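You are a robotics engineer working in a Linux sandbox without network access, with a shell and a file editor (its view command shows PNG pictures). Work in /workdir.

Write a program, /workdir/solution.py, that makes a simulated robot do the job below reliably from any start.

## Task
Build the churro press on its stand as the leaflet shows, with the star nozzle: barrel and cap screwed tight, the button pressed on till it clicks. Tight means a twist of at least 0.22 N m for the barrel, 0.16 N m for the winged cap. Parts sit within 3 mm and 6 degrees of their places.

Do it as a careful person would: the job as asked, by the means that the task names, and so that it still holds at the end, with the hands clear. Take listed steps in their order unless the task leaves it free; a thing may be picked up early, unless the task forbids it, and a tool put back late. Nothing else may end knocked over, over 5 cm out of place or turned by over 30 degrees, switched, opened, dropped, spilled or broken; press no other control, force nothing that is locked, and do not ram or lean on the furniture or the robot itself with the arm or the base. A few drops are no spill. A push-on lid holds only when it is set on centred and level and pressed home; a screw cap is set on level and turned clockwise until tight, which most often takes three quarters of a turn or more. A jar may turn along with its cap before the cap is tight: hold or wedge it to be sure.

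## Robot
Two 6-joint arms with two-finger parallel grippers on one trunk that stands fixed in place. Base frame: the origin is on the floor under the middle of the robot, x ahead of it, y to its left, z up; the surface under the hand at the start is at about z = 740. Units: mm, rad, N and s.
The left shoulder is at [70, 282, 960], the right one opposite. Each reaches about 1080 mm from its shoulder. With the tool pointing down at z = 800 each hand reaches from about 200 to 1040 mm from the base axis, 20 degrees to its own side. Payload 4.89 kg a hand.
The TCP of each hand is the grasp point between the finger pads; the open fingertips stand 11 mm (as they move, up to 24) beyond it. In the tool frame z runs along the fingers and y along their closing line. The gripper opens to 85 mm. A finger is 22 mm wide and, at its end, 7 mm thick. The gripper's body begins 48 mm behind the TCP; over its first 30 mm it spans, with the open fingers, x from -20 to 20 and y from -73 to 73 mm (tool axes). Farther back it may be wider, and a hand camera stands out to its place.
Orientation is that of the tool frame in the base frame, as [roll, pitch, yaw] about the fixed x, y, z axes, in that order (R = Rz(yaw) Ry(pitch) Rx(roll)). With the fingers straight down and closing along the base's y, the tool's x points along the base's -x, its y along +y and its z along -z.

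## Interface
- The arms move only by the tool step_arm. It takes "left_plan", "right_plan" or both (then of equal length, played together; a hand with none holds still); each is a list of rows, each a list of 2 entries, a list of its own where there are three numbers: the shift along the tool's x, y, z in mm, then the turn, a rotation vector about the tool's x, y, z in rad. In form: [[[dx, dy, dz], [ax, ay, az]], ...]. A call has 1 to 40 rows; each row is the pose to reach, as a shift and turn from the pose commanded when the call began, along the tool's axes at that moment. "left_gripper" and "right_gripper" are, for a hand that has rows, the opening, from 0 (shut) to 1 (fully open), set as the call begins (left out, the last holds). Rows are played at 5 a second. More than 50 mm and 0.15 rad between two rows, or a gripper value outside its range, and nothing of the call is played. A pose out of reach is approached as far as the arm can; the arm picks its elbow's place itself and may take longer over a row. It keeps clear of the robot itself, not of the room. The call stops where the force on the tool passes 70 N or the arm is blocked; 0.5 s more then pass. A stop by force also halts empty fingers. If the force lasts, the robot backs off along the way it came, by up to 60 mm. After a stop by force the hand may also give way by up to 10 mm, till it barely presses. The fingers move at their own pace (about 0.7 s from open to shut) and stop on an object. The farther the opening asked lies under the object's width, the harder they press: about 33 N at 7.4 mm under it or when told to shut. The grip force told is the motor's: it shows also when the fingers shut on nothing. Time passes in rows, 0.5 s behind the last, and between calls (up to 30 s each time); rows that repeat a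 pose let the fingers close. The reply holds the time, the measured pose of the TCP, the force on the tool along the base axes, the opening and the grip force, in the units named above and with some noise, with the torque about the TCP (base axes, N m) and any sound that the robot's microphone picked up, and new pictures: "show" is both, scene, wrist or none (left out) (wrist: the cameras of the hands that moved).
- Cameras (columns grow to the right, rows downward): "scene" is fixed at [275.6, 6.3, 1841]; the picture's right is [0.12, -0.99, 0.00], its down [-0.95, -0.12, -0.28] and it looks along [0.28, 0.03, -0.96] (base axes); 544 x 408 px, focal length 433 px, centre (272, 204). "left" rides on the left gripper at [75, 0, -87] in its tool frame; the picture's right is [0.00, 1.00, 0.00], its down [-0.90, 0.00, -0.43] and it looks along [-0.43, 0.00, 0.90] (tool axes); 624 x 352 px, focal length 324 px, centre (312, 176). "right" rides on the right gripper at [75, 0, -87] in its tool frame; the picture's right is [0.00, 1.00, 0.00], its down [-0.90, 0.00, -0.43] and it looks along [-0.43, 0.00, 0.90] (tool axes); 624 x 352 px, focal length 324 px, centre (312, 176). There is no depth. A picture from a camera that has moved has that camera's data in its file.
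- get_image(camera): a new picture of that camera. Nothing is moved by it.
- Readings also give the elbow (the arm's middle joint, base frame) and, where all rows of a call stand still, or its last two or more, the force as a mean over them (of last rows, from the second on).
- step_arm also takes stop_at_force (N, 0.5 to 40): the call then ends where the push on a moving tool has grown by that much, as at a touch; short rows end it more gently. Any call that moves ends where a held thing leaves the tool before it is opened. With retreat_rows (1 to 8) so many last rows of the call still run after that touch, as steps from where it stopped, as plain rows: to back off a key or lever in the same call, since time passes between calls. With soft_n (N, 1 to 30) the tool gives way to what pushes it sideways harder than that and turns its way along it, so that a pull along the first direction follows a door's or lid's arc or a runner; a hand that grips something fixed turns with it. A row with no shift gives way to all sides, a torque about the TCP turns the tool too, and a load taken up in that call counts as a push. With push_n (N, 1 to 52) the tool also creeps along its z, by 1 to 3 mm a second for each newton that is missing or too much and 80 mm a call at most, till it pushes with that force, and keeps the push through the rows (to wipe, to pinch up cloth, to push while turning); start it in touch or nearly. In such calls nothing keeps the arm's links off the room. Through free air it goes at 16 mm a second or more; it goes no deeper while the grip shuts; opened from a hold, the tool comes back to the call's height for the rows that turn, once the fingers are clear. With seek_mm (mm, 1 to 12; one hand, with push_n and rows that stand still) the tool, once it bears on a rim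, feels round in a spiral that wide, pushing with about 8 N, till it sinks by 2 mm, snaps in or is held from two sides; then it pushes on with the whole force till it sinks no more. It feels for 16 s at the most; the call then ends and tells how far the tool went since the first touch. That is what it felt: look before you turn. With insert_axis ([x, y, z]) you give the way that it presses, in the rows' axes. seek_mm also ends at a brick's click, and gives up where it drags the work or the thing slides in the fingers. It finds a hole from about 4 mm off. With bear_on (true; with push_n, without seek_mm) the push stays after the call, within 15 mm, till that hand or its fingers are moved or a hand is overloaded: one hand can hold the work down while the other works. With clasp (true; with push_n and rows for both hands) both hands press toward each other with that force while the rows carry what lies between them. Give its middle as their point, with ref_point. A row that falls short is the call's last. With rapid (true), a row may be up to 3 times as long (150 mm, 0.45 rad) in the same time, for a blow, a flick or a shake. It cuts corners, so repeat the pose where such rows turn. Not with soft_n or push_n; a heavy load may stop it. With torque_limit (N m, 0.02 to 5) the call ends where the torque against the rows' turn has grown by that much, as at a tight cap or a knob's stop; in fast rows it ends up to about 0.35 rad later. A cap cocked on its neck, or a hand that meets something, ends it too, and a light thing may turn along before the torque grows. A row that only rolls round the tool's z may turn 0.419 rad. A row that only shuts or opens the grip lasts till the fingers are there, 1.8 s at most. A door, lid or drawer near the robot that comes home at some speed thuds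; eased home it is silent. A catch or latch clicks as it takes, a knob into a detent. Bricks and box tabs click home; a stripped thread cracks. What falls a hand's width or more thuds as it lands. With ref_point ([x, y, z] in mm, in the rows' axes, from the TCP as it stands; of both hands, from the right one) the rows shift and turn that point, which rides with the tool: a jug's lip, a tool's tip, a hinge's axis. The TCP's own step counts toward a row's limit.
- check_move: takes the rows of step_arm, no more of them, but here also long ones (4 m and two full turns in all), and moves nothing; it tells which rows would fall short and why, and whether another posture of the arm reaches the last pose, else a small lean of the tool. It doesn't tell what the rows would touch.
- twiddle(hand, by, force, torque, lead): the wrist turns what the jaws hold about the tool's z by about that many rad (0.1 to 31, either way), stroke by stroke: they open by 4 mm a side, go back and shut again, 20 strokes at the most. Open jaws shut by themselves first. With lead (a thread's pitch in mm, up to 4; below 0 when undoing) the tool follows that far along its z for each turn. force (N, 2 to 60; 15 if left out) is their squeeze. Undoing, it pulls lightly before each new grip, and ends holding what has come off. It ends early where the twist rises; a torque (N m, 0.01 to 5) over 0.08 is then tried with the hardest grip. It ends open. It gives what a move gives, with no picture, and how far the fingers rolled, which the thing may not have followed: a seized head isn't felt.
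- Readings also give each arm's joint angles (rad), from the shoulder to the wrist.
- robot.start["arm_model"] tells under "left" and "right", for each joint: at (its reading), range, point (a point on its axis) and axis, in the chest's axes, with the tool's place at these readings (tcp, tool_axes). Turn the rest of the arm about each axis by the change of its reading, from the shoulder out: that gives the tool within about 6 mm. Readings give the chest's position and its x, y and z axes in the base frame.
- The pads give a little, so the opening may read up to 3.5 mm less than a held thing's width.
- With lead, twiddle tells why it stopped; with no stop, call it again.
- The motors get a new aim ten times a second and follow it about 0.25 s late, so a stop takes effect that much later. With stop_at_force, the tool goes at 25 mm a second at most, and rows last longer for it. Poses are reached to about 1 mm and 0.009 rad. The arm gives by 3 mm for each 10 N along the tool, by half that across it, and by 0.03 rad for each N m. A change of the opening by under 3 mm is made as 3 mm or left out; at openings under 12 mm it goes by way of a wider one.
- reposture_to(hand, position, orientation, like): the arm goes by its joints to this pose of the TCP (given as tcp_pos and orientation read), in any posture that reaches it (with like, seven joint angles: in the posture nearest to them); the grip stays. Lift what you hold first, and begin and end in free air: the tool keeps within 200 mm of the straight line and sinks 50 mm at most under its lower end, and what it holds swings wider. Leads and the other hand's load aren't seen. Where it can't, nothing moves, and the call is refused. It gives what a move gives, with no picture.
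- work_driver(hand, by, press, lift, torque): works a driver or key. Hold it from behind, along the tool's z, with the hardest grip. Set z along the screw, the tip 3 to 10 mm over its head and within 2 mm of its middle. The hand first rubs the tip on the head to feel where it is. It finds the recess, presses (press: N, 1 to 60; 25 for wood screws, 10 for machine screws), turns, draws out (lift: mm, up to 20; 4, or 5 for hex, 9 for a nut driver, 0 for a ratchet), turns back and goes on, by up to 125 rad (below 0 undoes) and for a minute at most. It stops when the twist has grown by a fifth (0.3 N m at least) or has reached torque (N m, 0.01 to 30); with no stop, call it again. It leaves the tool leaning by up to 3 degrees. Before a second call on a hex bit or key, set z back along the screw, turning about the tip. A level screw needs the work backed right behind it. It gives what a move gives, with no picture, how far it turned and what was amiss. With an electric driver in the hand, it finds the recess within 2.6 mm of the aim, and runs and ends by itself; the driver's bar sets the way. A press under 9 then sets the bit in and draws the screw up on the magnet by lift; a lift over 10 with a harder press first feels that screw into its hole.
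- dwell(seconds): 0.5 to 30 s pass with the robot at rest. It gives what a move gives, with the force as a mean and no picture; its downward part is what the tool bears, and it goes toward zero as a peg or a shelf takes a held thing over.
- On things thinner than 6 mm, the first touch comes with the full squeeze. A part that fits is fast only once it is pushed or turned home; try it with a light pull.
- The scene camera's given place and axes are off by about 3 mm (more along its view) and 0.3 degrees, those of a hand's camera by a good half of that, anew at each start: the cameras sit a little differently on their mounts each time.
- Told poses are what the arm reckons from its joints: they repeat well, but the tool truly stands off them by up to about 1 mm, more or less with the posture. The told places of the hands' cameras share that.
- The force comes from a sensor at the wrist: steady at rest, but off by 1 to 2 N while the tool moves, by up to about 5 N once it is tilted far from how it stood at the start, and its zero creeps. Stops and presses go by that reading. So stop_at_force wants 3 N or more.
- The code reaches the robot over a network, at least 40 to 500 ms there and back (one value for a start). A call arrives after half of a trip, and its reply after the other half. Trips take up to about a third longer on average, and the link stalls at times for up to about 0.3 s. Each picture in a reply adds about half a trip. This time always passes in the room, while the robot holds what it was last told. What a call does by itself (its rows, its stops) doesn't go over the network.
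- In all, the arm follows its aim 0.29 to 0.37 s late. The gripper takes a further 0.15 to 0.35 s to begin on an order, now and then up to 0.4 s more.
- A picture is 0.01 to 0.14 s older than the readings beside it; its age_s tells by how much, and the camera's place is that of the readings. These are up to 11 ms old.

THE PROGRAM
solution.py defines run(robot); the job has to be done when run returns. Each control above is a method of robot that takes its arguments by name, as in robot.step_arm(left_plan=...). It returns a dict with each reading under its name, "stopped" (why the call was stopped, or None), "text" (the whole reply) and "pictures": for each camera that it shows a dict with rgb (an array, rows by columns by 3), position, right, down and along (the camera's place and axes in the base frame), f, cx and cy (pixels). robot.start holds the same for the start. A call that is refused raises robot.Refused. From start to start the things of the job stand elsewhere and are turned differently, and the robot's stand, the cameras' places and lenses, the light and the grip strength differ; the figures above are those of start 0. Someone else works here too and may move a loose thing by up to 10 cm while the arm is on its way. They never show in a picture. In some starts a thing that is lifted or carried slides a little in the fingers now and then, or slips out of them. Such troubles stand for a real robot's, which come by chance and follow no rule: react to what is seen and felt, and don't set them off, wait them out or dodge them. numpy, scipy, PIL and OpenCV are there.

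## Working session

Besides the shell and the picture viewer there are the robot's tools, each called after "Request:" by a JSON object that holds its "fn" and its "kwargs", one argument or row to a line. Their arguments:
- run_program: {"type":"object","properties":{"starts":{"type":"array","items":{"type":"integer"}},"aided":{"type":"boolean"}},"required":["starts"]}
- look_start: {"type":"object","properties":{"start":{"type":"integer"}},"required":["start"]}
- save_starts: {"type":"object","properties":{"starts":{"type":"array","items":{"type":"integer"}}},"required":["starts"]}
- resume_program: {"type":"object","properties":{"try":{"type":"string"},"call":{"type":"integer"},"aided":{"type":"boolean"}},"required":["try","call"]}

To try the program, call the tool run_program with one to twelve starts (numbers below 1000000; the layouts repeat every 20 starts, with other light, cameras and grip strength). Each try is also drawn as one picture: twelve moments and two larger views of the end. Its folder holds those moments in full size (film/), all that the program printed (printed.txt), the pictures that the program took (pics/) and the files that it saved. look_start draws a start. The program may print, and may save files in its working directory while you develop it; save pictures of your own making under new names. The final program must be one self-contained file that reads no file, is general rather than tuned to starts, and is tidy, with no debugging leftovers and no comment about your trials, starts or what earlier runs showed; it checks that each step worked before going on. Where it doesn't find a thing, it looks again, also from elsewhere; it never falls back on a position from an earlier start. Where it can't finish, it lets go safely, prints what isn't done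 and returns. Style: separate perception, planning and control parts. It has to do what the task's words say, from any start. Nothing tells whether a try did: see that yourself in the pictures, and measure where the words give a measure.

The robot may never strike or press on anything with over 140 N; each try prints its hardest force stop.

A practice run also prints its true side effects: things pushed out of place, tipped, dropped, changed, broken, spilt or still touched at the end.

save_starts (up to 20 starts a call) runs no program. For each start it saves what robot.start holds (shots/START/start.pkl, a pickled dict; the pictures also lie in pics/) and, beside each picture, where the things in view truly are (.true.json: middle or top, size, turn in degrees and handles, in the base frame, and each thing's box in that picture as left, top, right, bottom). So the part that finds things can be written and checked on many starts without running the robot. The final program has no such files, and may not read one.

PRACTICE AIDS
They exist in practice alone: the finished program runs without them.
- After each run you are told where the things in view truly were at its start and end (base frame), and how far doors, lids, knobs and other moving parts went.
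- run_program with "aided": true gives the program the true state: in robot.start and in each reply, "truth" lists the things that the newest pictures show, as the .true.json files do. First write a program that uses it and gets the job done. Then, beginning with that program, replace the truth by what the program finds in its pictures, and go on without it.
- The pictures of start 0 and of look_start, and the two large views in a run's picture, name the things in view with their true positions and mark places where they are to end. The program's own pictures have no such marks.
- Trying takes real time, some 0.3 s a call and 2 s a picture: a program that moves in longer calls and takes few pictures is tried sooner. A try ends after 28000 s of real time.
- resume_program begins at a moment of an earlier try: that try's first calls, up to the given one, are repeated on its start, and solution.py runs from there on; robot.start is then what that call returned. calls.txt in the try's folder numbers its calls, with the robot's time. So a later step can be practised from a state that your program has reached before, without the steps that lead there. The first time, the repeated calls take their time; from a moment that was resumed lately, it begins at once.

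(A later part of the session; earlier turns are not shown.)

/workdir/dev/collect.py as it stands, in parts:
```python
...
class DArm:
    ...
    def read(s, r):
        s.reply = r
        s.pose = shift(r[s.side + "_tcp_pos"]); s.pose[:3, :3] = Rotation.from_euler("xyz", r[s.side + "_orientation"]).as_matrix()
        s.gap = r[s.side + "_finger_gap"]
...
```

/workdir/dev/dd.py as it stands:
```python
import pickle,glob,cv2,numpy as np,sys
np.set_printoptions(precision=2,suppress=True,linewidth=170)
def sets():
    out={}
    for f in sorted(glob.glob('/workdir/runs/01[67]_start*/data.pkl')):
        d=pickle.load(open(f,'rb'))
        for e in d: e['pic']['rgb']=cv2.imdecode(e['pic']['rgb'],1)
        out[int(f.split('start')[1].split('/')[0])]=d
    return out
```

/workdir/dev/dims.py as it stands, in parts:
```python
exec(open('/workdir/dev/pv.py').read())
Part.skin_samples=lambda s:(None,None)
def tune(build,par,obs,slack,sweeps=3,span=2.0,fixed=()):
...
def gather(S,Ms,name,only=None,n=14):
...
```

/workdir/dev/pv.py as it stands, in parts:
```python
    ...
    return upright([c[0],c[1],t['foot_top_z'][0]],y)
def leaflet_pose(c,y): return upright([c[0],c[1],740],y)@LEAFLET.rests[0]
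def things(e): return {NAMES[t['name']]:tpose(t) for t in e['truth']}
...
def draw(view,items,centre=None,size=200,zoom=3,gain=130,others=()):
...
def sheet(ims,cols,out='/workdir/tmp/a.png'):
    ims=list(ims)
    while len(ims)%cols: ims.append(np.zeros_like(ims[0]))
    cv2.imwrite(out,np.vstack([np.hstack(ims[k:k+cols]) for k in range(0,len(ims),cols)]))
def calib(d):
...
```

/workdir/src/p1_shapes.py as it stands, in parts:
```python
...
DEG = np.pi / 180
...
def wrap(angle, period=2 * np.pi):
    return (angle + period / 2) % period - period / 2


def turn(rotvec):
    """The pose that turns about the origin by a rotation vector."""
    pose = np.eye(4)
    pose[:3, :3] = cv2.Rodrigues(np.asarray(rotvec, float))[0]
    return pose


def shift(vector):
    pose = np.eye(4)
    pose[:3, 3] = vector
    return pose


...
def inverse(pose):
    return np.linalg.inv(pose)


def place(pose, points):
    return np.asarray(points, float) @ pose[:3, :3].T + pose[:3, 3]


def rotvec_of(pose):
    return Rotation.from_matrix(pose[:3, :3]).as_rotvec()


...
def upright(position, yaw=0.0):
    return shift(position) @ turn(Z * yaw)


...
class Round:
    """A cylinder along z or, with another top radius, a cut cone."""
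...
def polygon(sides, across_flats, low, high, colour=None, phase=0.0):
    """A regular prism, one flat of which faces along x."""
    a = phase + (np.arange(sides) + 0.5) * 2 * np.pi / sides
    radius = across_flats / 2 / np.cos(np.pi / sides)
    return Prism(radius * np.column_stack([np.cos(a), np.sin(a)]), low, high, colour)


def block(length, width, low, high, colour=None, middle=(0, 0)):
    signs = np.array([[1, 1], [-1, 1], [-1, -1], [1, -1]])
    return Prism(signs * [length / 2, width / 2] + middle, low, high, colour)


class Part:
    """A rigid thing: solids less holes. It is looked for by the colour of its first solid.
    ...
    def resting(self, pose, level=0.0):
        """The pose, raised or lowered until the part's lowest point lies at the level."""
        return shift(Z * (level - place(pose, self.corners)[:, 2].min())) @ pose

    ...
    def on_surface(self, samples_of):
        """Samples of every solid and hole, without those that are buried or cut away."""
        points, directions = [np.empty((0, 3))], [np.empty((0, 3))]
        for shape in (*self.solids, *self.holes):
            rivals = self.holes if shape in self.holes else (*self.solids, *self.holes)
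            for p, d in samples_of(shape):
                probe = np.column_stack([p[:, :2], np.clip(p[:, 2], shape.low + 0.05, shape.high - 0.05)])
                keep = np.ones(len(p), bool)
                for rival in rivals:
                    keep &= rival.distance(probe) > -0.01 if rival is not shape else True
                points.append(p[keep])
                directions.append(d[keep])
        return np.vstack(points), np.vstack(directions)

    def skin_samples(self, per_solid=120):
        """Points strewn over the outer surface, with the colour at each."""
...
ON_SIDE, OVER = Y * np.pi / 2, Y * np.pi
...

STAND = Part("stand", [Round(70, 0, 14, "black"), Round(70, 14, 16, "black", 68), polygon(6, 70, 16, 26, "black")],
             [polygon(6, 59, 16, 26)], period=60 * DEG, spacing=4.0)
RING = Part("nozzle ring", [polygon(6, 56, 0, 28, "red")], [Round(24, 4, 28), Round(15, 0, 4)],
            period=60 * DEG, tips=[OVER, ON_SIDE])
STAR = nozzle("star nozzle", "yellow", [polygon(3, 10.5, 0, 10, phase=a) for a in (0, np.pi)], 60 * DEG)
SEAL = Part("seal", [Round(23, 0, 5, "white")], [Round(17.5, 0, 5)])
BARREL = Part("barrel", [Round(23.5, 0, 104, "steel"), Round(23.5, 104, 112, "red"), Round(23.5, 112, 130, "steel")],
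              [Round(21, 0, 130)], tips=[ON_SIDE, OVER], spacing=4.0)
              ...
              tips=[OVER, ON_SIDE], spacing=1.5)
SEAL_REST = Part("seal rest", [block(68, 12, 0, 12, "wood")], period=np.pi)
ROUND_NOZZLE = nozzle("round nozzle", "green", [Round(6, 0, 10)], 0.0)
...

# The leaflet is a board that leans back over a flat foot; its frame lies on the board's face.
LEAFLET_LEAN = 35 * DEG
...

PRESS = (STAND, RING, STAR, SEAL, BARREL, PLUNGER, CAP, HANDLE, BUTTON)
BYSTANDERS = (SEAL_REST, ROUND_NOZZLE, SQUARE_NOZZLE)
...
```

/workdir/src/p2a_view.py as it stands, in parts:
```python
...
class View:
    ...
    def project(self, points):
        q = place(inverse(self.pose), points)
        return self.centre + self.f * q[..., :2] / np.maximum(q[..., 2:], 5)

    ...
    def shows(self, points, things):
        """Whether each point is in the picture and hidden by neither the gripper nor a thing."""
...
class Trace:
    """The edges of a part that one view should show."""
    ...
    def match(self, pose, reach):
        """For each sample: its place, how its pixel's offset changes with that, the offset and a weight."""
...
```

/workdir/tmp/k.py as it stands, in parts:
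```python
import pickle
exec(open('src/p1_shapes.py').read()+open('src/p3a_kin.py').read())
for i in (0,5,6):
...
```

View /workdir/tmp/a.png

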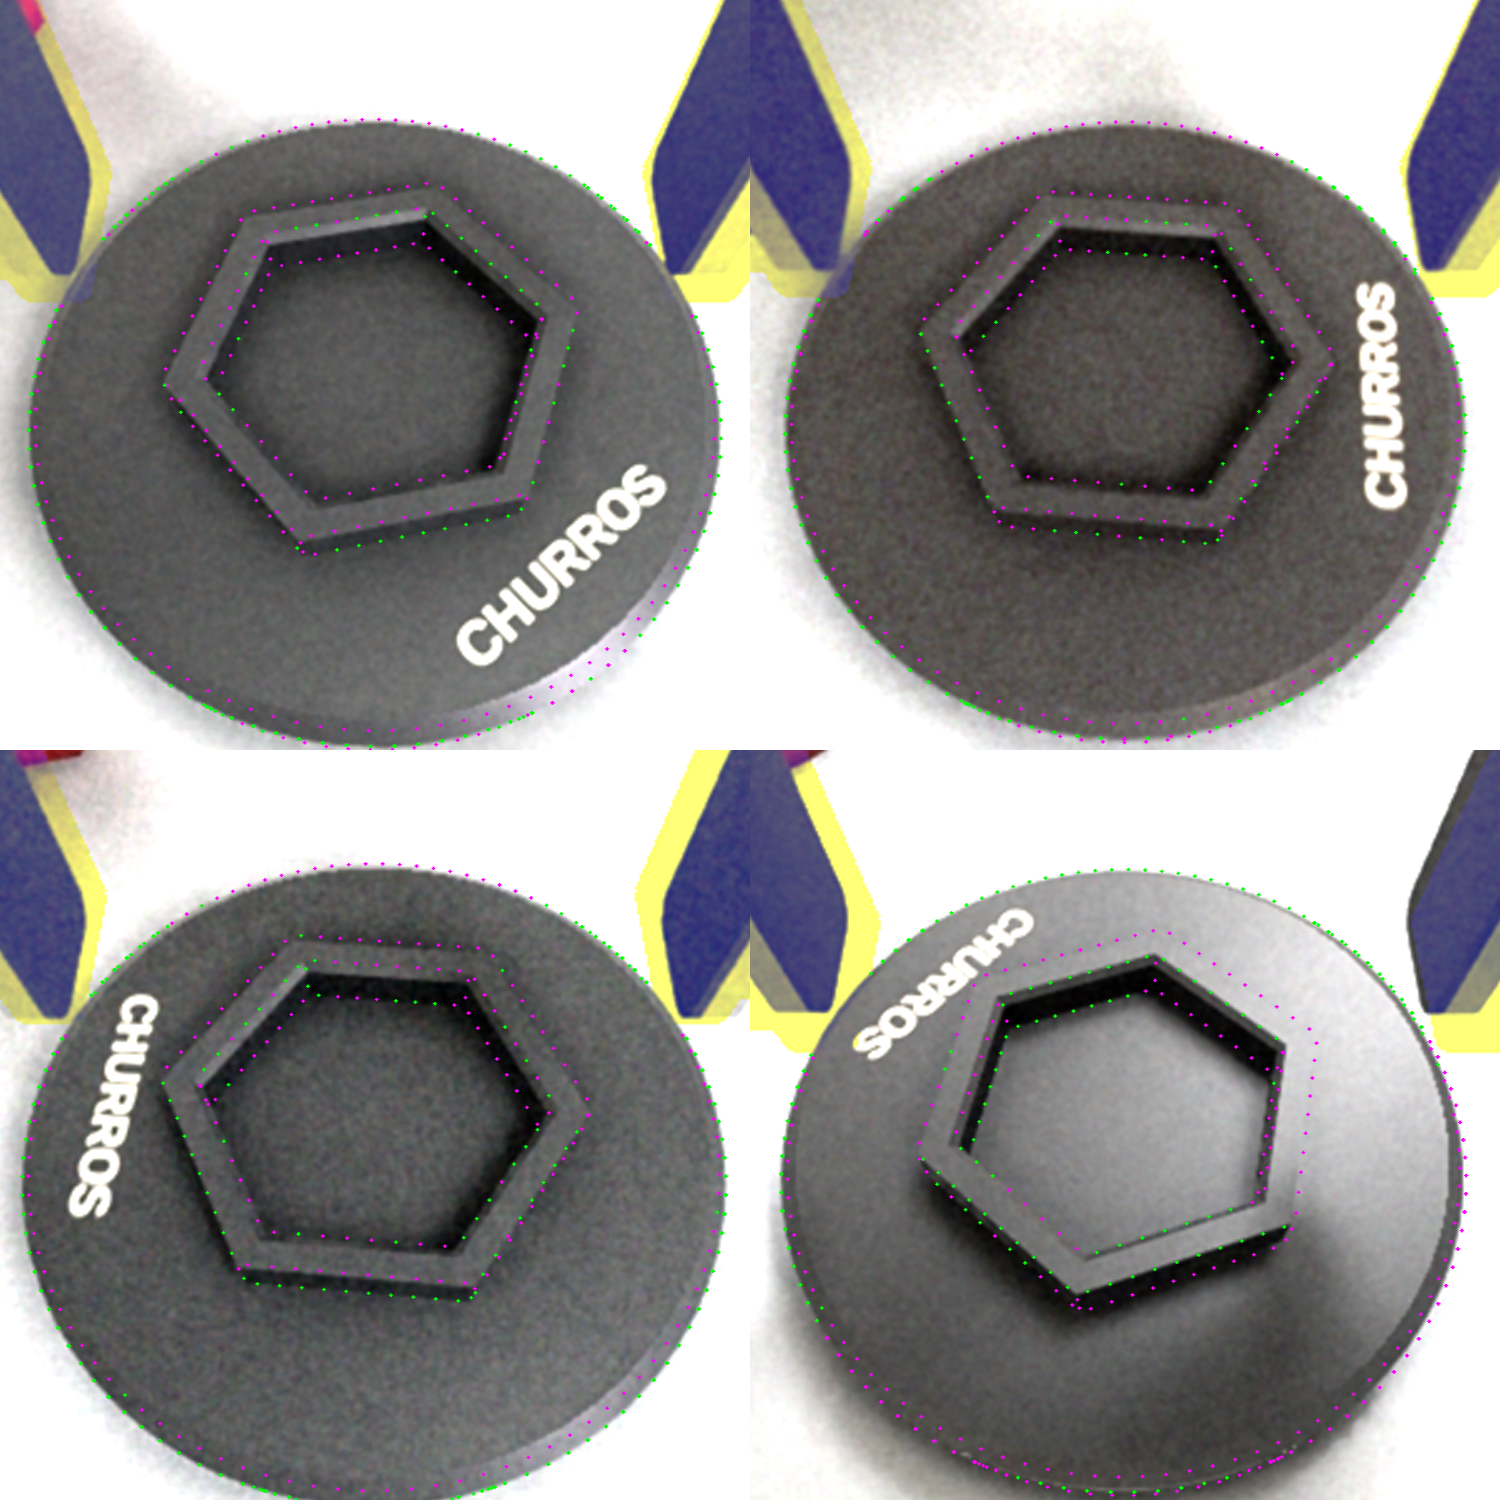

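```bash
cd /workdir && cat > tmp/t.py <<'EOF'
exec(open('dev/dims.py').read())
import warnings; warnings.simplefilter('ignore')
S=sets(); Ms={s:calib(d) for s,d in S.items()}
sl=[20,20,.05,.001,.001,1]
B=lambda r,z1,z2,r2,af,z3,iaf,fz:Part('s',[Round(r,0,z1),Round(r,z1,z2,None,r2),polygon(6,af,z2,z3)],[polygon(6,iaf,fz,z3)],spacing=4)
obs=gather(S,Ms,'churro press stand','nozzle ring',18)
part=B(r=70,z1=13,z2=16,r2=67,af=69,z3=26,iaf=57.5,fz=16)
v,P,o=obs[1]; print(P); t=Trace(part,P,v,[]); print(np.unique(t.points[:,2].round(1),return_counts=True),np.unique(part.edge_points[:,2].round(1),return_counts=True))
sheet([draw(v,[(part,P)],place(P,part.middle+8*Z),170,4.4,gain=300) for v,P,o in obs[1:18:5]],2)
EOF
python3 tmp/t.py
```

```text
[[  0.26   0.96   0.   458.2 ]
 [ -0.96   0.26  -0.    86.32]
 [ -0.    -0.     1.   739.92]
 [  0.     0.     0.     1.  ]]
(array([ 0. ,  2.2,  6.5, 10.8, 13. , 16. , 18.5, 23.5, 26. ]), array([ 15,   2,   2,   2, 204, 148,   6,   6, 102])) (array([ 0. , 13. , 16. , 18.5, 23.5, 26. ]), array([109, 218, 207,  12,  12, 102]))
```

View /workdir/tmp/a.png

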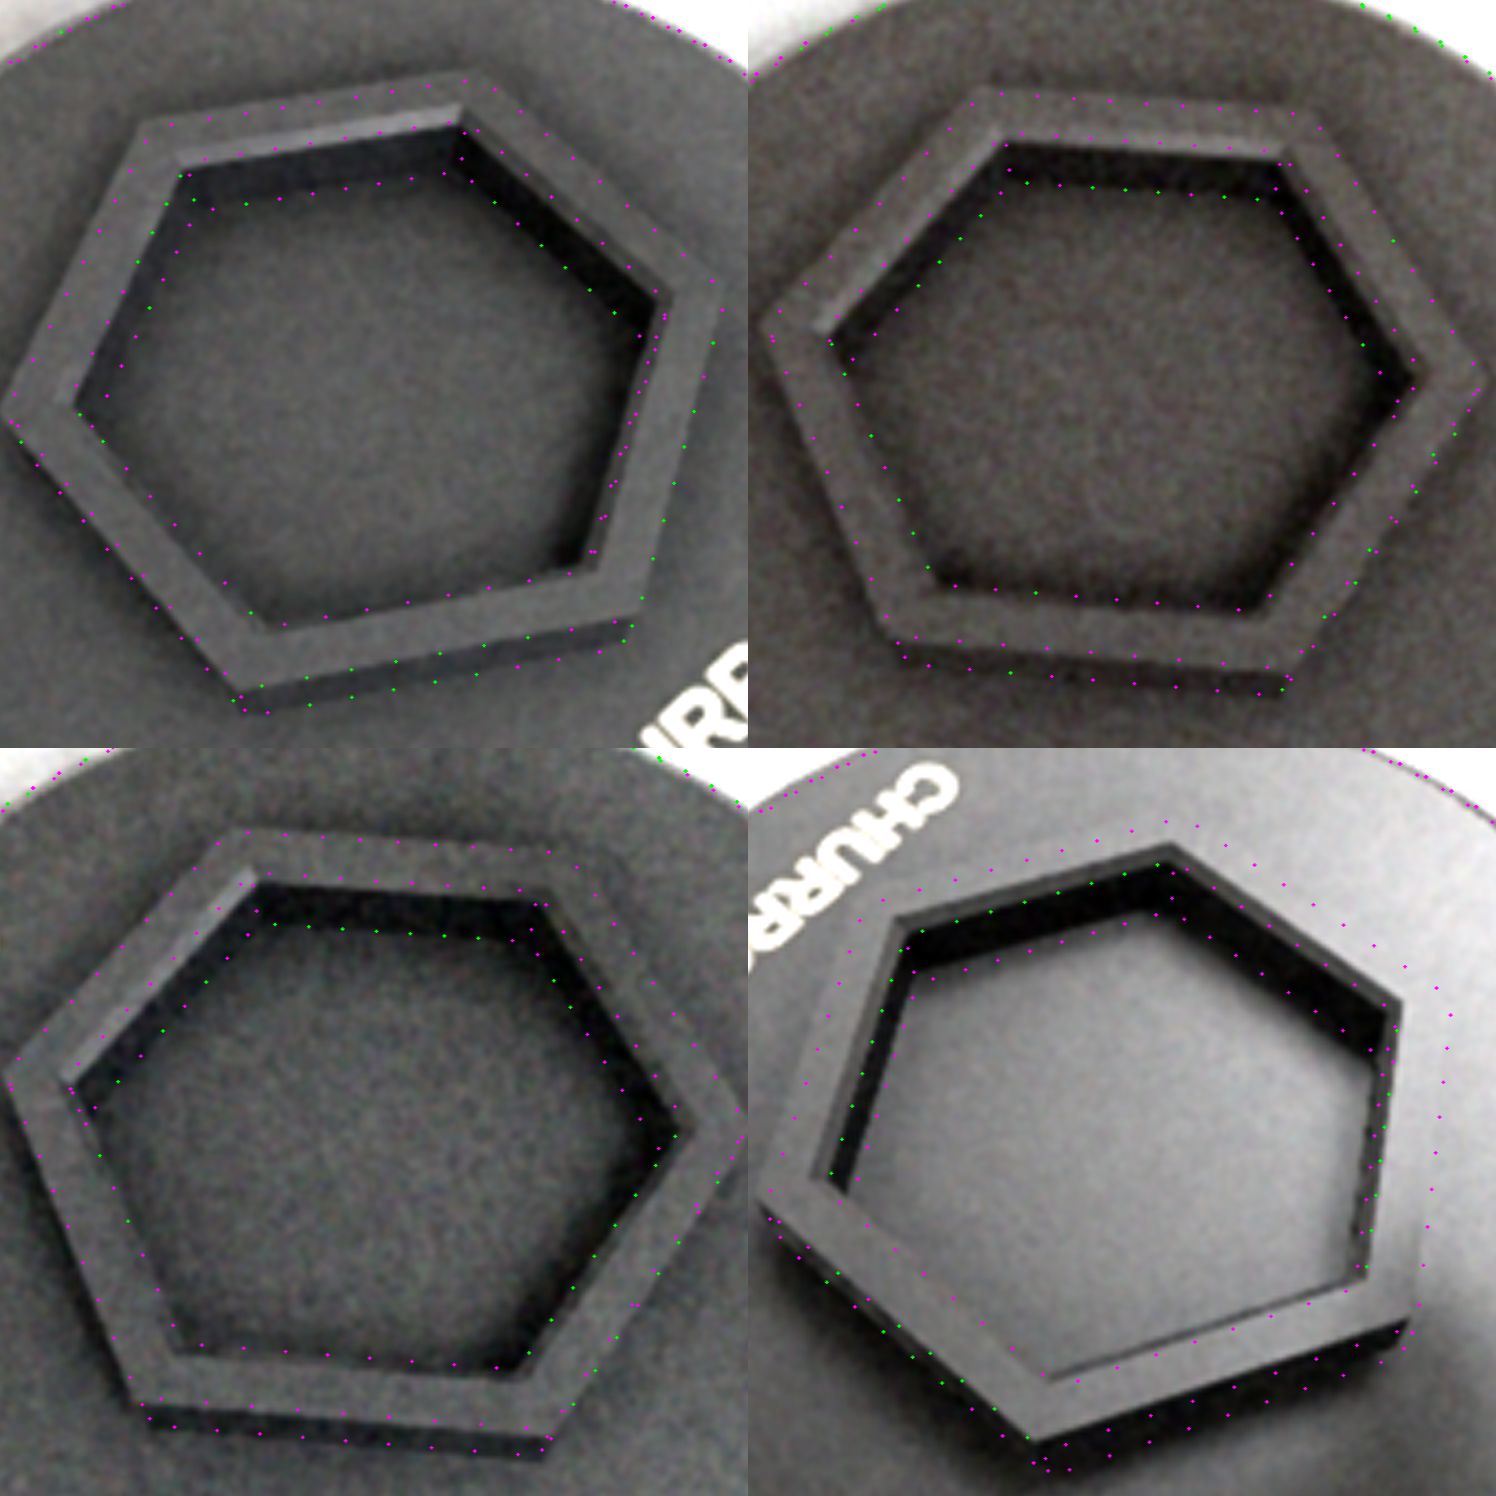

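```bash
cd /workdir && cat > tmp/t.py <<'EOF'
exec(open('dev/dims.py').read())
import warnings; warnings.simplefilter('ignore')
S=sets(); Ms={s:calib(d) for s,d in S.items()}
sl=[20,20,.05,.001,.001,1]
B=lambda r,z1,z2,r2,af,z3,iaf,caf,cz:Part('s',[Round(r,0,z1),Round(r,z1,z2,None,r2),polygon(6,af,z2,z3)],[polygon(6,iaf,z2,cz),polygon(6,caf,cz,z3)],spacing=4)
p0=dict(r=70,z1=13,z2=16,r2=67,af=70,z3=26,iaf=57.5,caf=60.5,cz=24.5)
part=B(**p0)
obs=gather(S,Ms,'churro press stand','nozzle ring',18)
for o in obs: o[1]=fit(part,o[1],[o[0]],sl,o[2],reaches=(8,6,4,2.5,1.5,1))
p=tune(B,p0,obs,sl,fixed=('z2','z3'),span=1.2,sweeps=4)
part=B(**p)
sheet([draw(v,[(part,P)],place(P,part.middle+8*Z),300,2.5,gain=300) for v,P,o in obs[1:18:5]],2)
EOF
python3 tmp/t.py
```

```text
{'r': 70.01, 'z1': 13.0, 'z2': 16.0, 'r2': 66.07, 'af': 70.27, 'z3': 26.0, 'iaf': 56.96, 'caf': 60.1, 'cz': 24.48} 0.451
{'r': 70.02, 'z1': 13.0, 'z2': 16.0, 'r2': 66.04, 'af': 70.29, 'z3': 26.0, 'iaf': 56.97, 'caf': 60.07, 'cz': 24.45} 0.470
{'r': 70.02, 'z1': 12.99, 'z2': 16.0, 'r2': 66.04, 'af': 70.3, 'z3': 26.0, 'iaf': 56.98, 'caf': 60.07, 'cz': 24.45} 0.476
{'r': 70.03, 'z1': 12.97, 'z2': 16.0, 'r2': 66.05, 'af': 70.3, 'z3': 26.0, 'iaf': 56.98, 'caf': 60.07, 'cz': 24.43} 0.481
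```

View /workdir/tmp/a.png

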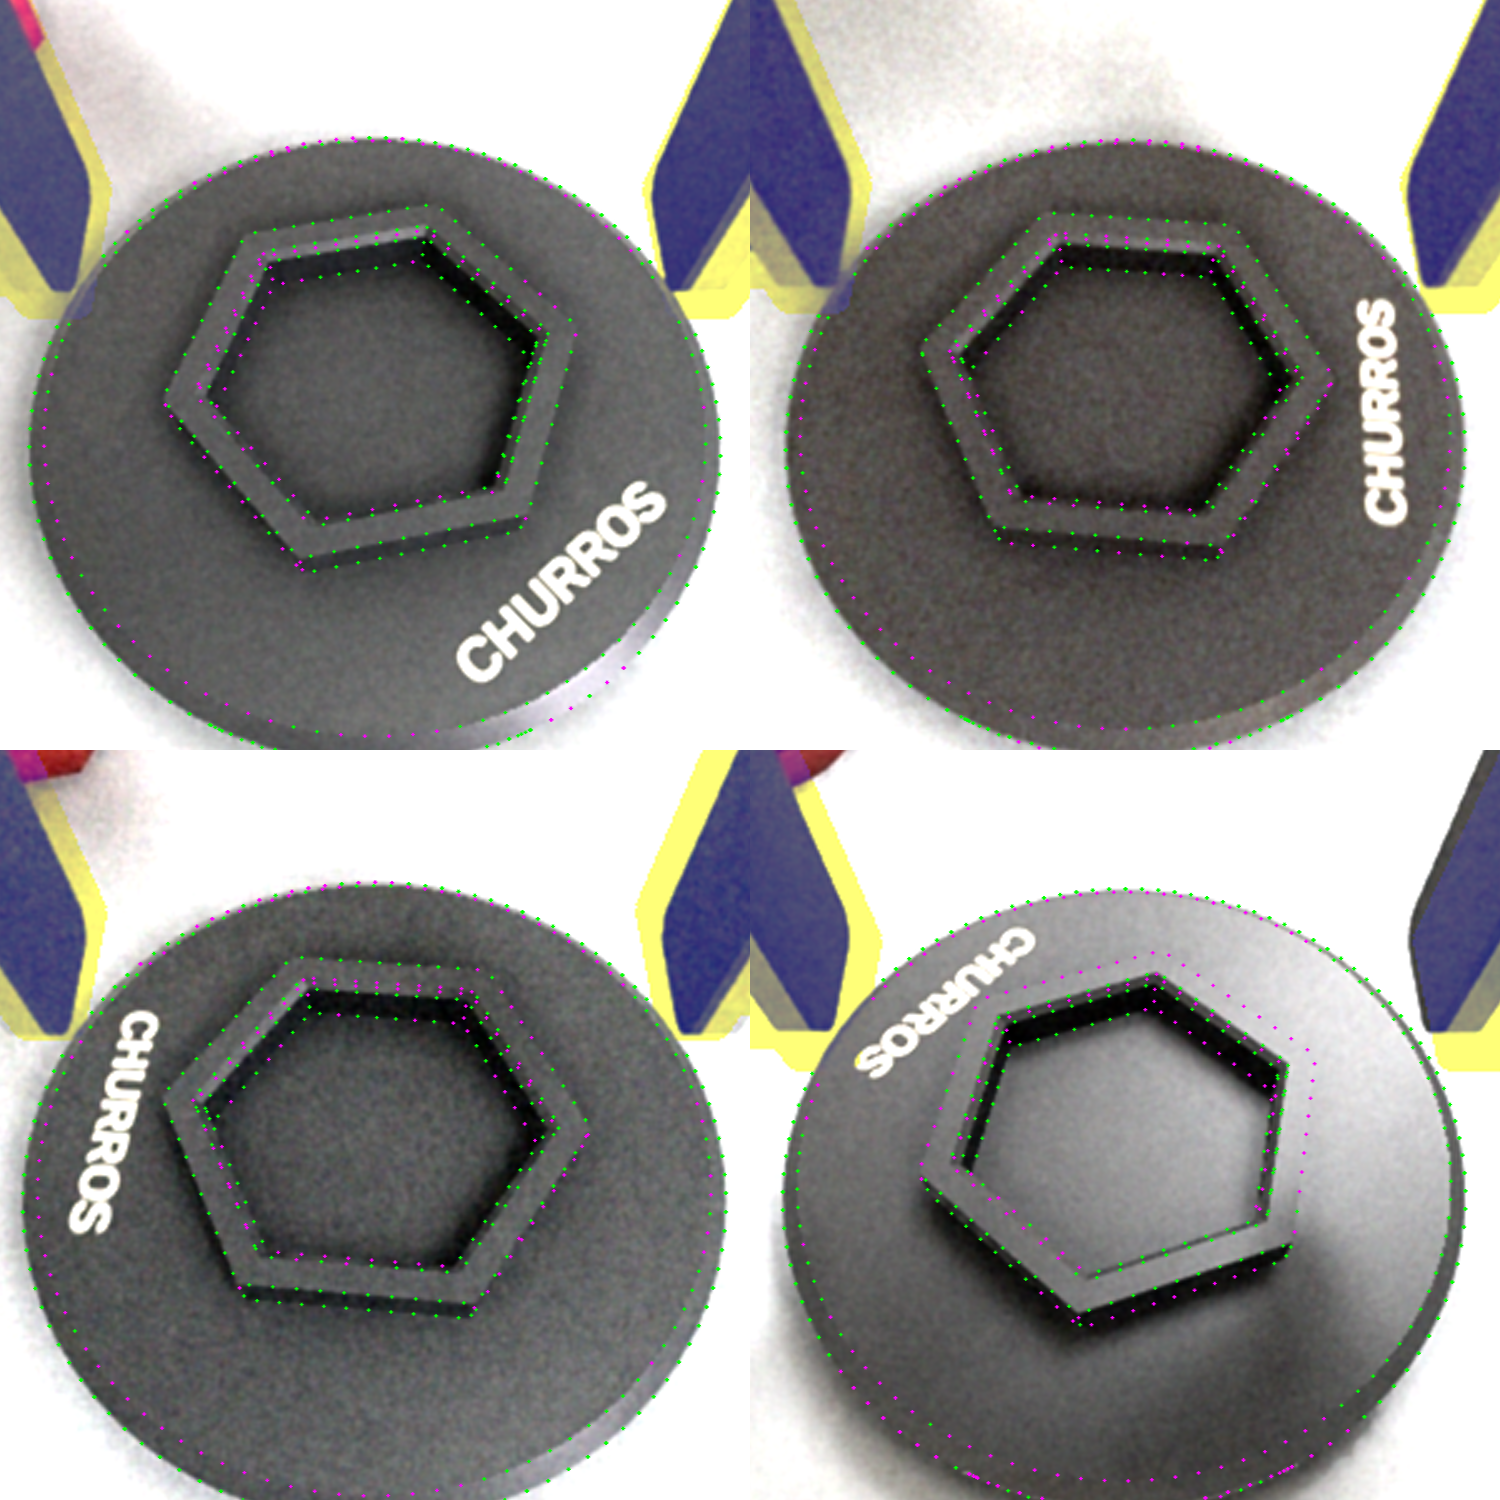

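```bash
cd /workdir && python3 - <<'EOF'
s=open('src/p1_shapes.py').read()
a=s.index('STAND = Part('); b=s.index('RING = Part(')
s=s[:a]+'''STAND = Part("stand", [Round(70, 13, 16, "black", 66), Round(70, 0, 13, "black"), polygon(6, 70.3, 16, 26, "black")],
             [polygon(6, 57, 16, 24.5), polygon(6, 60, 24.5, 26)], period=60 * DEG, spacing=4.0)
'''+s[b:]
s=s.replace("polygon(3, 10.5,","polygon(3, 9.8,")
s=s.replace('''        return np.vstack(points), np.vstack(directions)

    def skin_samples''','''        points, directions = np.vstack(points), np.vstack(directions)
        once = np.unique(points.round(2), axis=0, return_index=True)[1]
        return points[once], directions[once]

    def skin_samples''')
open('src/p1_shapes.py','w').write(s)
EOF
cat > tmp/t.py <<'EOF'
exec(open('dev/dims.py').read())
import warnings; warnings.simplefilter('ignore')
S=sets(); Ms={s:calib(d) for s,d in S.items()}
sl=[20,20,.05,.001,.001,1]
ims=[]
def go(name,B,p0,size,fixed=(),span=1.5,gain=150,sl=sl):
    print(name); part=B(**p0); obs=gather(S,Ms,name)
    for o in obs: o[1]=fit(part,o[1],[o[0]],sl,o[2],reaches=(8,6,4,2.5,1.5,1))
    p=tune(B,p0,obs,sl,fixed=fixed,span=span,sweeps=3); part=B(**p)
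    ims.extend(draw(v,[(part,P)],place(P,part.middle),size,500/size,gain=gain)[:499,:499] for v,P,o in obs[1:10:3])
go('barrel',lambda r,a,b,ri:Part('b',[Round(r,a,b),Round(r,0,a),Round(r,b,130)],[Round(ri,0,130)]),dict(r=23.5,a=102,b=107,ri=21),300)
go('winged cap',lambda r,h,l,w,z0,z1,hr:Part('b',[Round(r,0,h),block(l,w,z0,z1)],[Round(hr,12,h),Round(24,0,12)]),dict(r=27.5,h=18,l=115,w=15,z0=9,z1=16,hr=6.6),220)
go('black button',lambda r,z,h,rt:Part('b',[Round(r,0,z),Round(r,z,h,None,rt)],spacing=1.5),dict(r=12,z=12,h=16,rt=8),80,fixed=('h',),gain=250)
print('handle');tune(lambda l,w,h,r:Part('b',[block(l,w,0,h)],[Round(r,0,h)]),dict(l=104,w=24,h=16,r=4.7),gather(S,Ms,'wooden handle'),sl,span=1)
print('plunger');tune(lambda r,h,rr,z,rs,top:Part('b',[Round(r,0,h),Round(rr,h,z),Round(rs,z,top)]),dict(r=20,h=14,rr=5.5,z=168,rs=4,top=193),gather(S,Ms,'plunger'),sl,span=1.5)
sheet(ims,3)
EOF
python3 tmp/t.py
```

```text
barrel
{'r': 23.47, 'a': 101.99, 'b': 107.79, 'ri': 21.24} 0.389
{'r': 23.48, 'a': 101.99, 'b': 107.85, 'ri': 20.86} 0.400
{'r': 23.49, 'a': 102.01, 'b': 107.87, 'ri': 20.8} 0.404
winged cap
{'r': 27.35, 'h': 17.62, 'l': 115.36, 'w': 14.74, 'z0': 10.17, 'z1': 16.01, 'hr': 6.55} 0.473
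{'r': 27.41, 'h': 17.52, 'l': 115.28, 'w': 14.82, 'z0': 10.31, 'z1': 16.07, 'hr': 6.49} 0.496
{'r': 27.44, 'h': 17.47, 'l': 115.25, 'w': 14.84, 'z0': 10.34, 'z1': 16.08, 'hr': 6.48} 0.502
black button
{'r': 12.01, 'z': 12.25, 'h': 16.0, 'rt': 8.0} 0.549
{'r': 12.02, 'z': 12.35, 'h': 16.0, 'rt': 8.11} 0.566
{'r': 12.01, 'z': 12.4, 'h': 16.0, 'rt': 8.1} 0.568
handle
{'l': 103.16, 'w': 23.63, 'h': 15.77, 'r': 4.71} 0.427
{'l': 103.13, 'w': 23.52, 'h': 15.66, 'r': 4.71} 0.487
{'l': 103.17, 'w': 23.54, 'h': 15.56, 'r': 4.72} 0.500
plunger
{'r': 19.77, 'h': 15.1, 'rr': 5.9, 'z': 168.56, 'rs': 3.96, 'top': 193.01} 0.469
{'r': 19.7, 'h': 15.15, 'rr': 5.91, 'z': 168.46, 'rs': 3.97, 'top': 192.87} 0.488
{'r': 19.69, 'h': 15.09, 'rr': 5.91, 'z': 168.35, 'rs': 3.98, 'top': 192.79} 0.490
```

View /workdir/tmp/a.png

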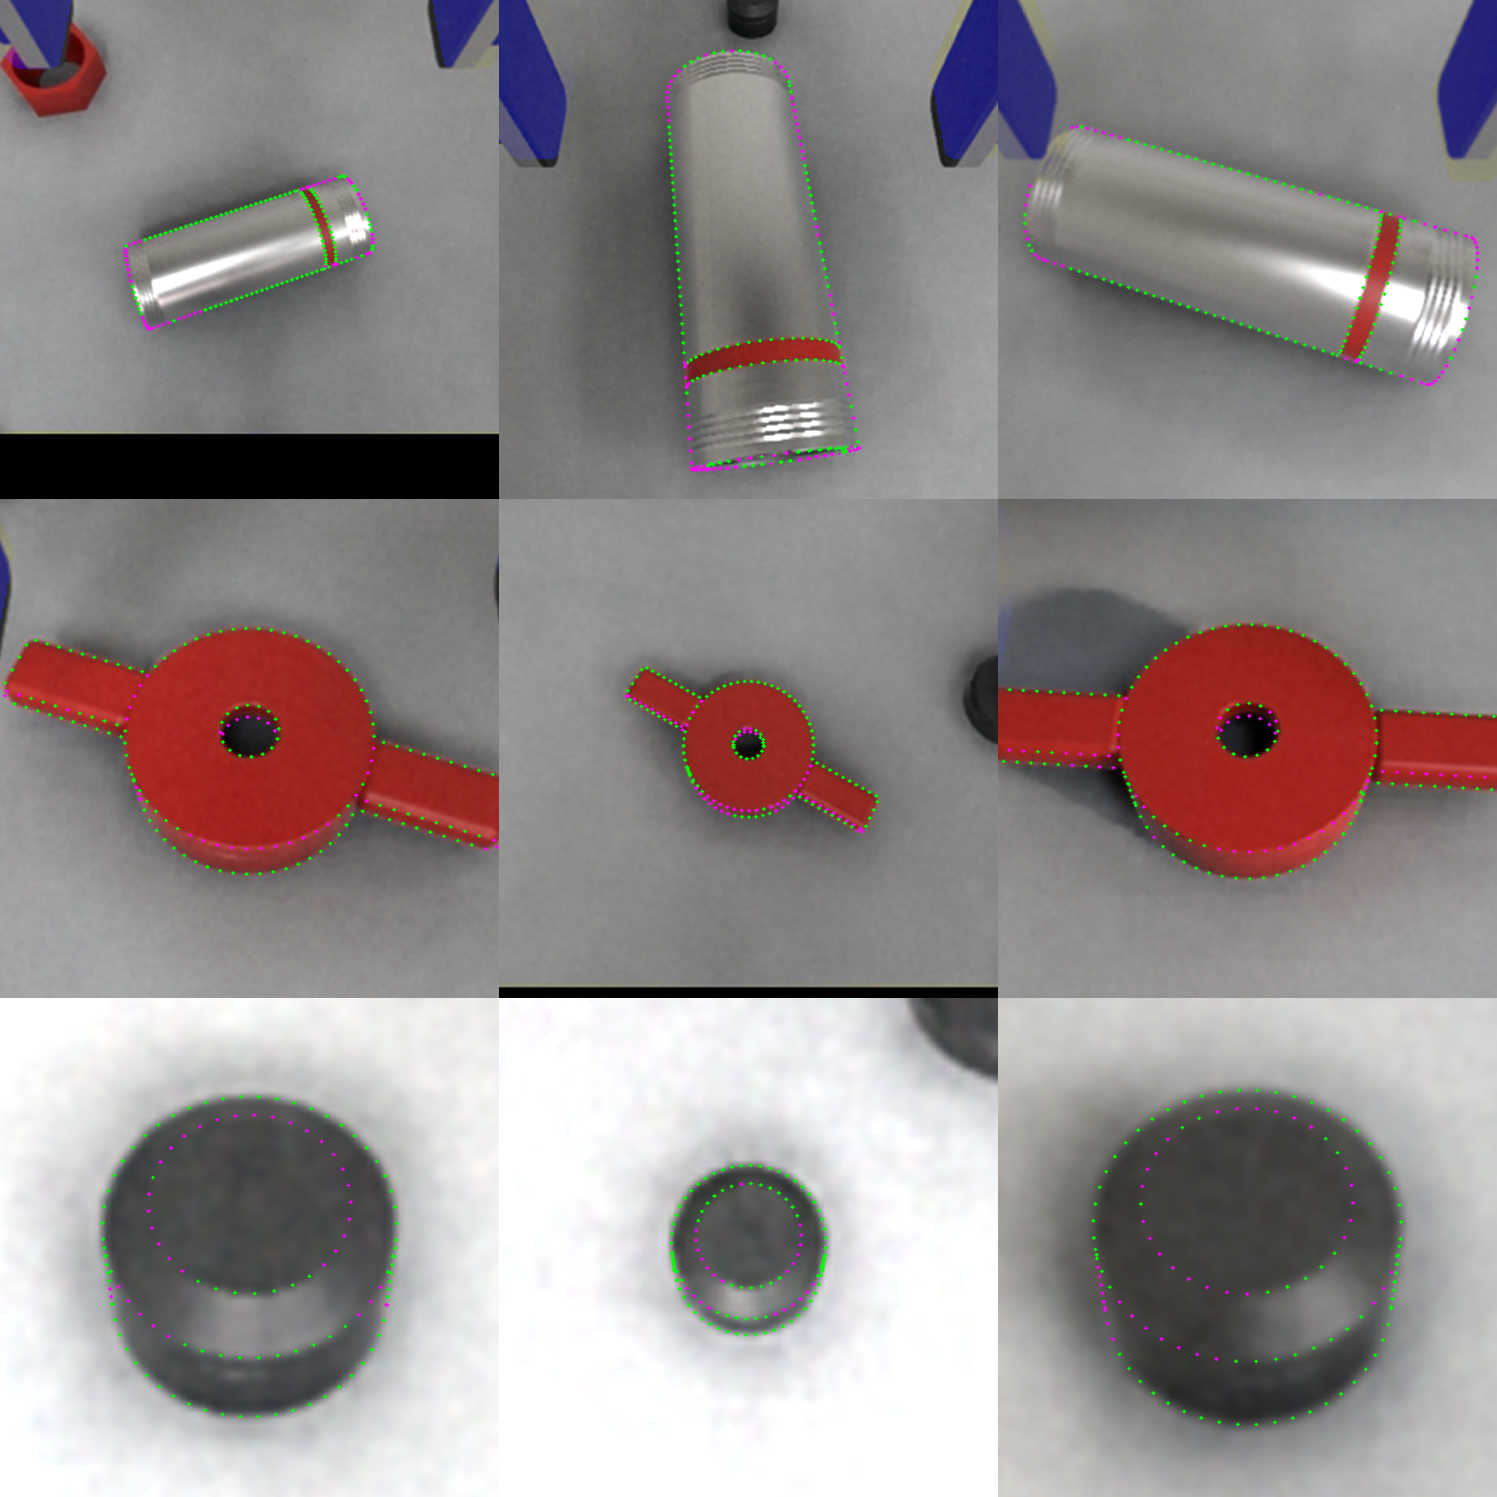

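```bash
cd /workdir && python3 - <<'EOF'
s=open('src/p1_shapes.py').read()
a=s.index('BARREL = Part('); b=s.index('SEAL_REST = Part(')
s=s[:a]+'''BARREL = Part("barrel", [Round(23.5, 102, 108, "red"), Round(23.5, 0, 102, "steel"), Round(23.5, 108, 130, "steel")],
              [Round(21, 0, 130)], tips=[ON_SIDE, OVER], spacing=4.0)
PLUNGER = Part("plunger", [Round(19.8, 0, 15, "black"), Round(6, 15, 168, "steel"), Round(4, 168, 193, "steel")],
               tips=[Y * 95 * DEG])
CAP = Part("winged cap", [Round(27.5, 0, 17.7, "red"), block(115.3, 14.8, 10.3, 16.1, "red")],
           [Round(6.5, 12, 17.7), Round(24, 0, 12)], period=np.pi, tips=[OVER, X * np.pi / 2])
HANDLE = Part("wooden handle", [block(103.3, 23.6, 0, 15.8, "wood")], [Round(4.7, 0, 15.8)],
              period=np.pi, tips=[X * np.pi / 2])
BUTTON = Part("button", [Round(12, 0, 12.3, "black"), Round(12, 12.3, 16, "black", 8)], [Round(4.3, 0, 10)],
              tips=[OVER, ON_SIDE], spacing=1.5)
'''+s[b:]
open('src/p1_shapes.py','w').write(s)
EOF
cat > tmp/t.py <<'EOF'
exec(open('dev/dims.py').read())
import warnings; warnings.simplefilter('ignore')
S=sets(); Ms={s:calib(d) for s,d in S.items()}
Lf=Part('l',[Round(34.5,0,.1),block(420,297,-2,0,None,(-126,103))],spacing=8)
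for s,d in S.items():
    L=[t for e in d for t in e['truth'] if t['name']=='leaflet'][0]
    G=upright([L['centre'][0],L['centre'][1],740],L['yaw']*DEG)
    lean=27*DEG
    P=G@shift([0,-94,0])@turn(X*(np.pi/2-lean))@shift([126,45.5,0])
    vs=[e['view'] for e in d if e['tag'] in('scene','survey')]
    P=fit(Lf,P,vs,[20,20,20,.1,.1,.1],reaches=(12,12,10,8,6,4,3,2,1.5,1))
    Q=inverse(G)@P; print(s,Q[:3,3],rotvec_of(Q)/DEG,np.array([t.match(P,1.5)[3].mean() for t in (Trace(Lf,P,v,[]) for v in vs) if len(t.points)>5]))
    if s in(1,37): ims=(ims if s==37 else [])+[draw(v,[(Lf,P)],None,(624,408),1.2) for v in (vs[0],vs[2])]
sheet(ims,2)
EOF
python3 tmp/t.py
```

```text
0 [126.25 -73.83  45.68] [59.63 -1.08 -0.62] [0.15 0.67 0.77 0.8  0.83 0.37]
1 [125.59 -74.2   45.6 ] [56.05 -0.85 -0.05] [0.46 0.34 0.45 0.57 0.61]
23 [124.45 -72.41  44.16] [60.34  0.88  0.22] [0.05 0.63 0.69 0.83 0.51]
24 [124.04 -72.75  44.17] [60.58 -0.11 -0.17] [0.46 0.53 0.74 0.72 0.31]
26 [125.82 -72.86  42.78] [58.56  1.09  0.44] [0.44 0.5  0.57 0.51 0.37]
28 [125.92 -76.4   45.87] [62.29 -0.36  0.07] [0.4  0.65 0.75 0.79 0.23]
29 [124.2  -71.69  42.72] [58.89  2.68 -0.08] [0.35 0.79 0.84 0.52]
31 [125.97 -74.83  43.44] [63.35  0.54  0.04] [0.52 0.57 0.59 0.7  0.28]
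32 [123.31 -72.37  42.33] [56.95  0.42 -0.35] [0.39 0.74 0.61 0.83 0.21]
33 [128.44 -76.81  48.81] [61.17 -1.44 -0.29] [0.43 0.72 0.37 0.62]
34 [125.27 -71.5   48.47] [59.14  0.52  0.79] [0.43 0.65 0.61 0.03]
36 [128.63 -71.54  44.25] [59.95 -1.22  0.04] [0.44 0.56 0.78 0.03]
37 [126.12 -71.92  44.5 ] [57.45  0.47  0.72] [0.29 0.5  0.44 0.71 0.5  0.34]
39 [125.07 -74.79  45.53] [61.29 -0.26  0.17] [0.3  0.55 0.8  0.79 0.47]
```

View /workdir/tmp/a.png

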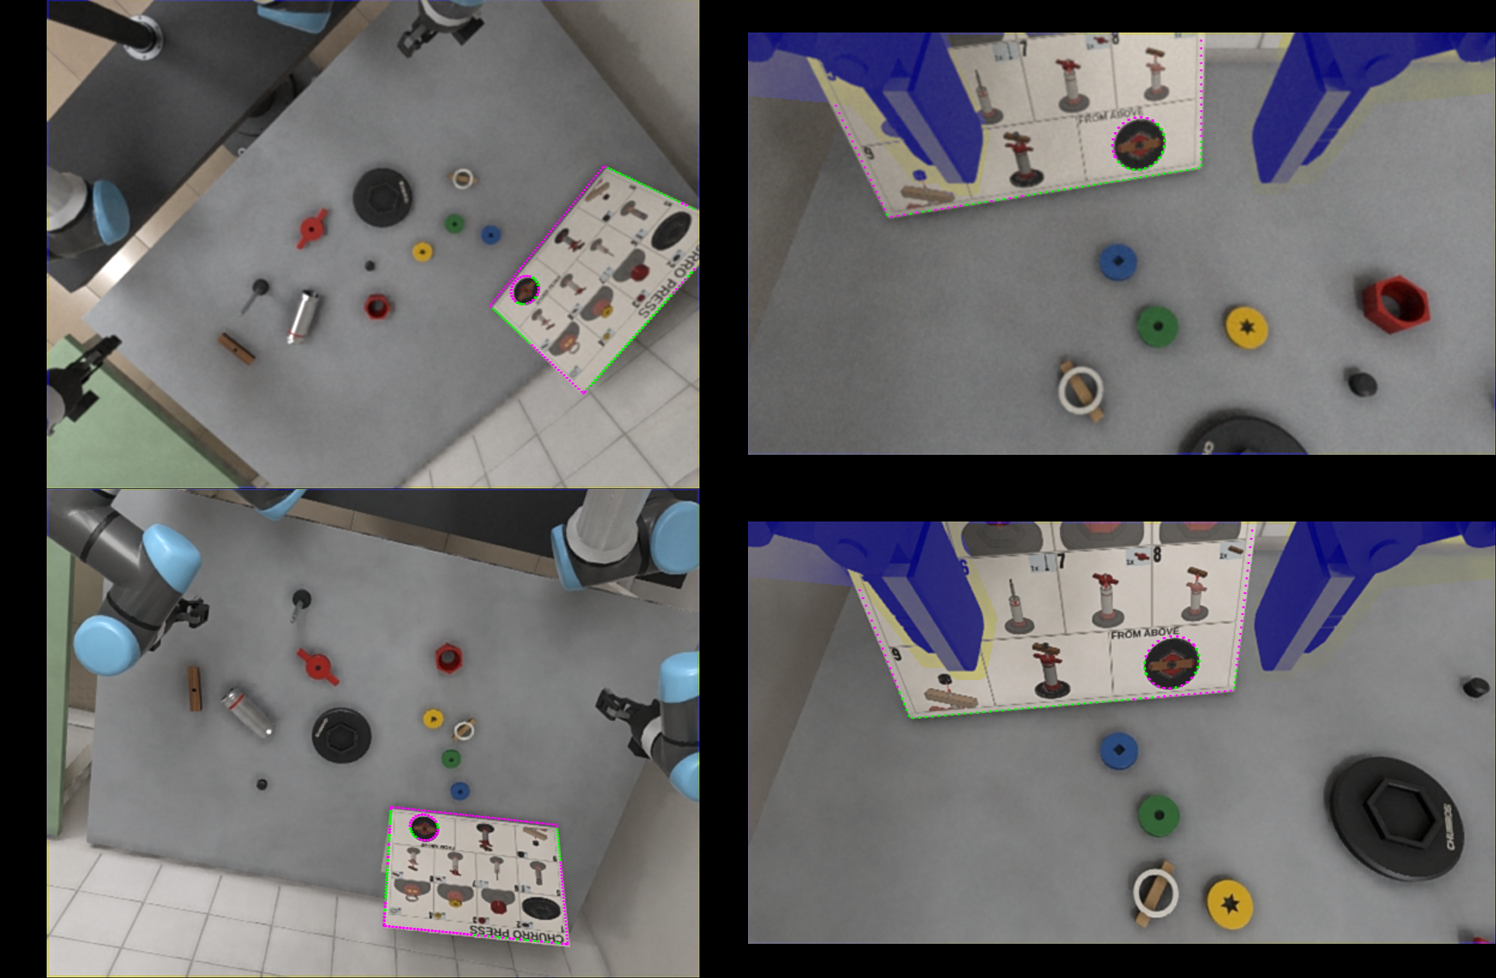

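```bash
cd /workdir && python3 - <<'EOF'
s=open('src/p1_shapes.py').read()
a=s.index('# The leaflet is a board'); b=s.index('PRESS = (')
s=s[:a]+'''# The leaflet is a board that leans back; its origin is the dark disc of its view from above.
LEAFLET = Part("leaflet", [Round(34, 0, 0.1, "black"), block(420, 300, -2, 0, "white", middle=(-126, 103))],
               period=2 * np.pi, spacing=8.0)
LEAFLET.rests = [LEAFLET.resting(turn(X * 60 * DEG), 2.0)]

'''+s[b:]
open('src/p1_shapes.py','w').write(s)
s=open('dev/pv.py').read()
s=s.replace("upright([c[0],c[1],740],y)@LEAFLET.rests[0]","upright([c[0],c[1],740],y)@shift([126,-73.5,0])@LEAFLET.rests[0]")
open('dev/pv.py','w').write(s)
EOF
cat > tmp/t.py <<'EOF'
exec(open('dev/pv.py').read())
S=sets(); Ms={s:calib(d) for s,d in S.items()}
from collections import defaultdict
C=defaultdict(list); rng=np.random.default_rng(0)
for s,d in S.items():
    for e in d:
        v=e['view']; items=list(e['things'].items())
        if e['cam']=='scene': continue
        for part,P in items:
            pts=place(P,part.skin); sh=v.shows(pts,items)&(pts[:,2]>741)
            c=v.at(v.colour,v.project(pts))
            for col in set(part.skin_colours):
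                m=sh&(part.skin_colours==col)
                if m.sum()>10: C[col+' '+part.name].append(c[m])
        pts=np.c_[rng.uniform(350,900,300),rng.uniform(-400,450,300),np.full(300,740.)]
        sh=v.shows(pts,items); C['table'].append(v.at(v.colour,v.project(pts))[sh])
for k in sorted(C):
    c=np.vstack(C[k])+1e-3; L=c.mean(1); hsv=cv2.cvtColor(c[None].astype('f'),cv2.COLOR_RGB2HSV)[0]; h=wrap(hsv[:,0]+0,360)
    q=[2,10,50,90,98]
    print(f'{k:22s} L',np.percentile(L,q),'sat',np.percentile(hsv[:,1],q),'hue',np.percentile(h,q).round())
EOF
python3 tmp/t.py
```

```text
black button           L [0.14 0.24 0.34 0.71 0.88] sat [0.   0.01 0.03 0.07 0.13] hue [-173. -153.   17.  136.  172.]
black leaflet          L [0.19 0.23 0.31 0.54 0.81] sat [0.01 0.03 0.11 0.57 0.68] hue [-152.  -54.   20.   50.  158.]
black plunger          L [0.15 0.2  0.29 0.69 0.84] sat [0.   0.01 0.03 0.09 0.16] hue [-175. -156.    1.  139.  174.]
black stand            L [0.08 0.16 0.3  0.57 0.88] sat [0.01 0.01 0.04 0.1  0.17] hue [-172. -149.   26.  134.  171.]
blue square nozzle     L [0.31 0.47 0.58 0.69 0.78] sat [0.06 0.26 0.62 0.66 0.68] hue [-145. -144. -143. -140. -134.]
green round nozzle     L [0.25 0.39 0.52 0.66 0.81] sat [0.03 0.17 0.44 0.49 0.51] hue [104. 117. 123. 127. 140.]
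red barrel             L [0.35 0.45 0.61 0.9  1.4 ] sat [0.02 0.07 0.36 0.68 0.75] hue [-130.   -4.    3.    9.   26.]
red nozzle ring        L [0.23 0.31 0.5  0.72 0.89] sat [0.06 0.19 0.6  0.77 0.82] hue [-9. -0.  2.  4.  9.]
red winged cap         L [0.24 0.37 0.53 0.71 0.91] sat [0.08 0.29 0.7  0.78 0.81] hue [-7.  0.  3.  4.  5.]
steel barrel           L [0.43 0.59 0.82 1.07 1.78] sat [0.   0.01 0.04 0.09 0.25] hue [-167. -132.   30.   75.  162.]
steel plunger          L [0.23 0.48 0.7  0.93 1.07] sat [0.   0.01 0.02 0.06 0.12] hue [-173. -153.    8.  122.  172.]
table                  L [0.58 0.8  0.98 1.11 1.23] sat [0.   0.   0.01 0.03 0.1 ] hue [-172. -152.    1.  132.  172.]
white leaflet          L [0.26 0.58 1.27 1.44 1.51] sat [0.02 0.06 0.09 0.12 0.29] hue [ -0.  25.  33.  40. 120.]
white seal             L [0.44 0.64 1.1  1.41 1.49] sat [0.01 0.02 0.08 0.15 0.41] hue [-140.   27.   37.   50.  138.]
wood seal rest         L [0.25 0.37 0.66 0.87 1.21] sat [0.02 0.08 0.39 0.49 0.54] hue [-30.  28.  32.  36.  48.]
wood wooden handle     L [0.23 0.34 0.57 0.73 0.85] sat [0.02 0.16 0.49 0.55 0.58] hue [-5. 21. 25. 27. 30.]
yellow star nozzle     L [0.41 0.63 0.91 1.02 1.12] sat [0.09 0.38 0.79 0.85 0.87] hue [37. 41. 44. 45. 46.]
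```

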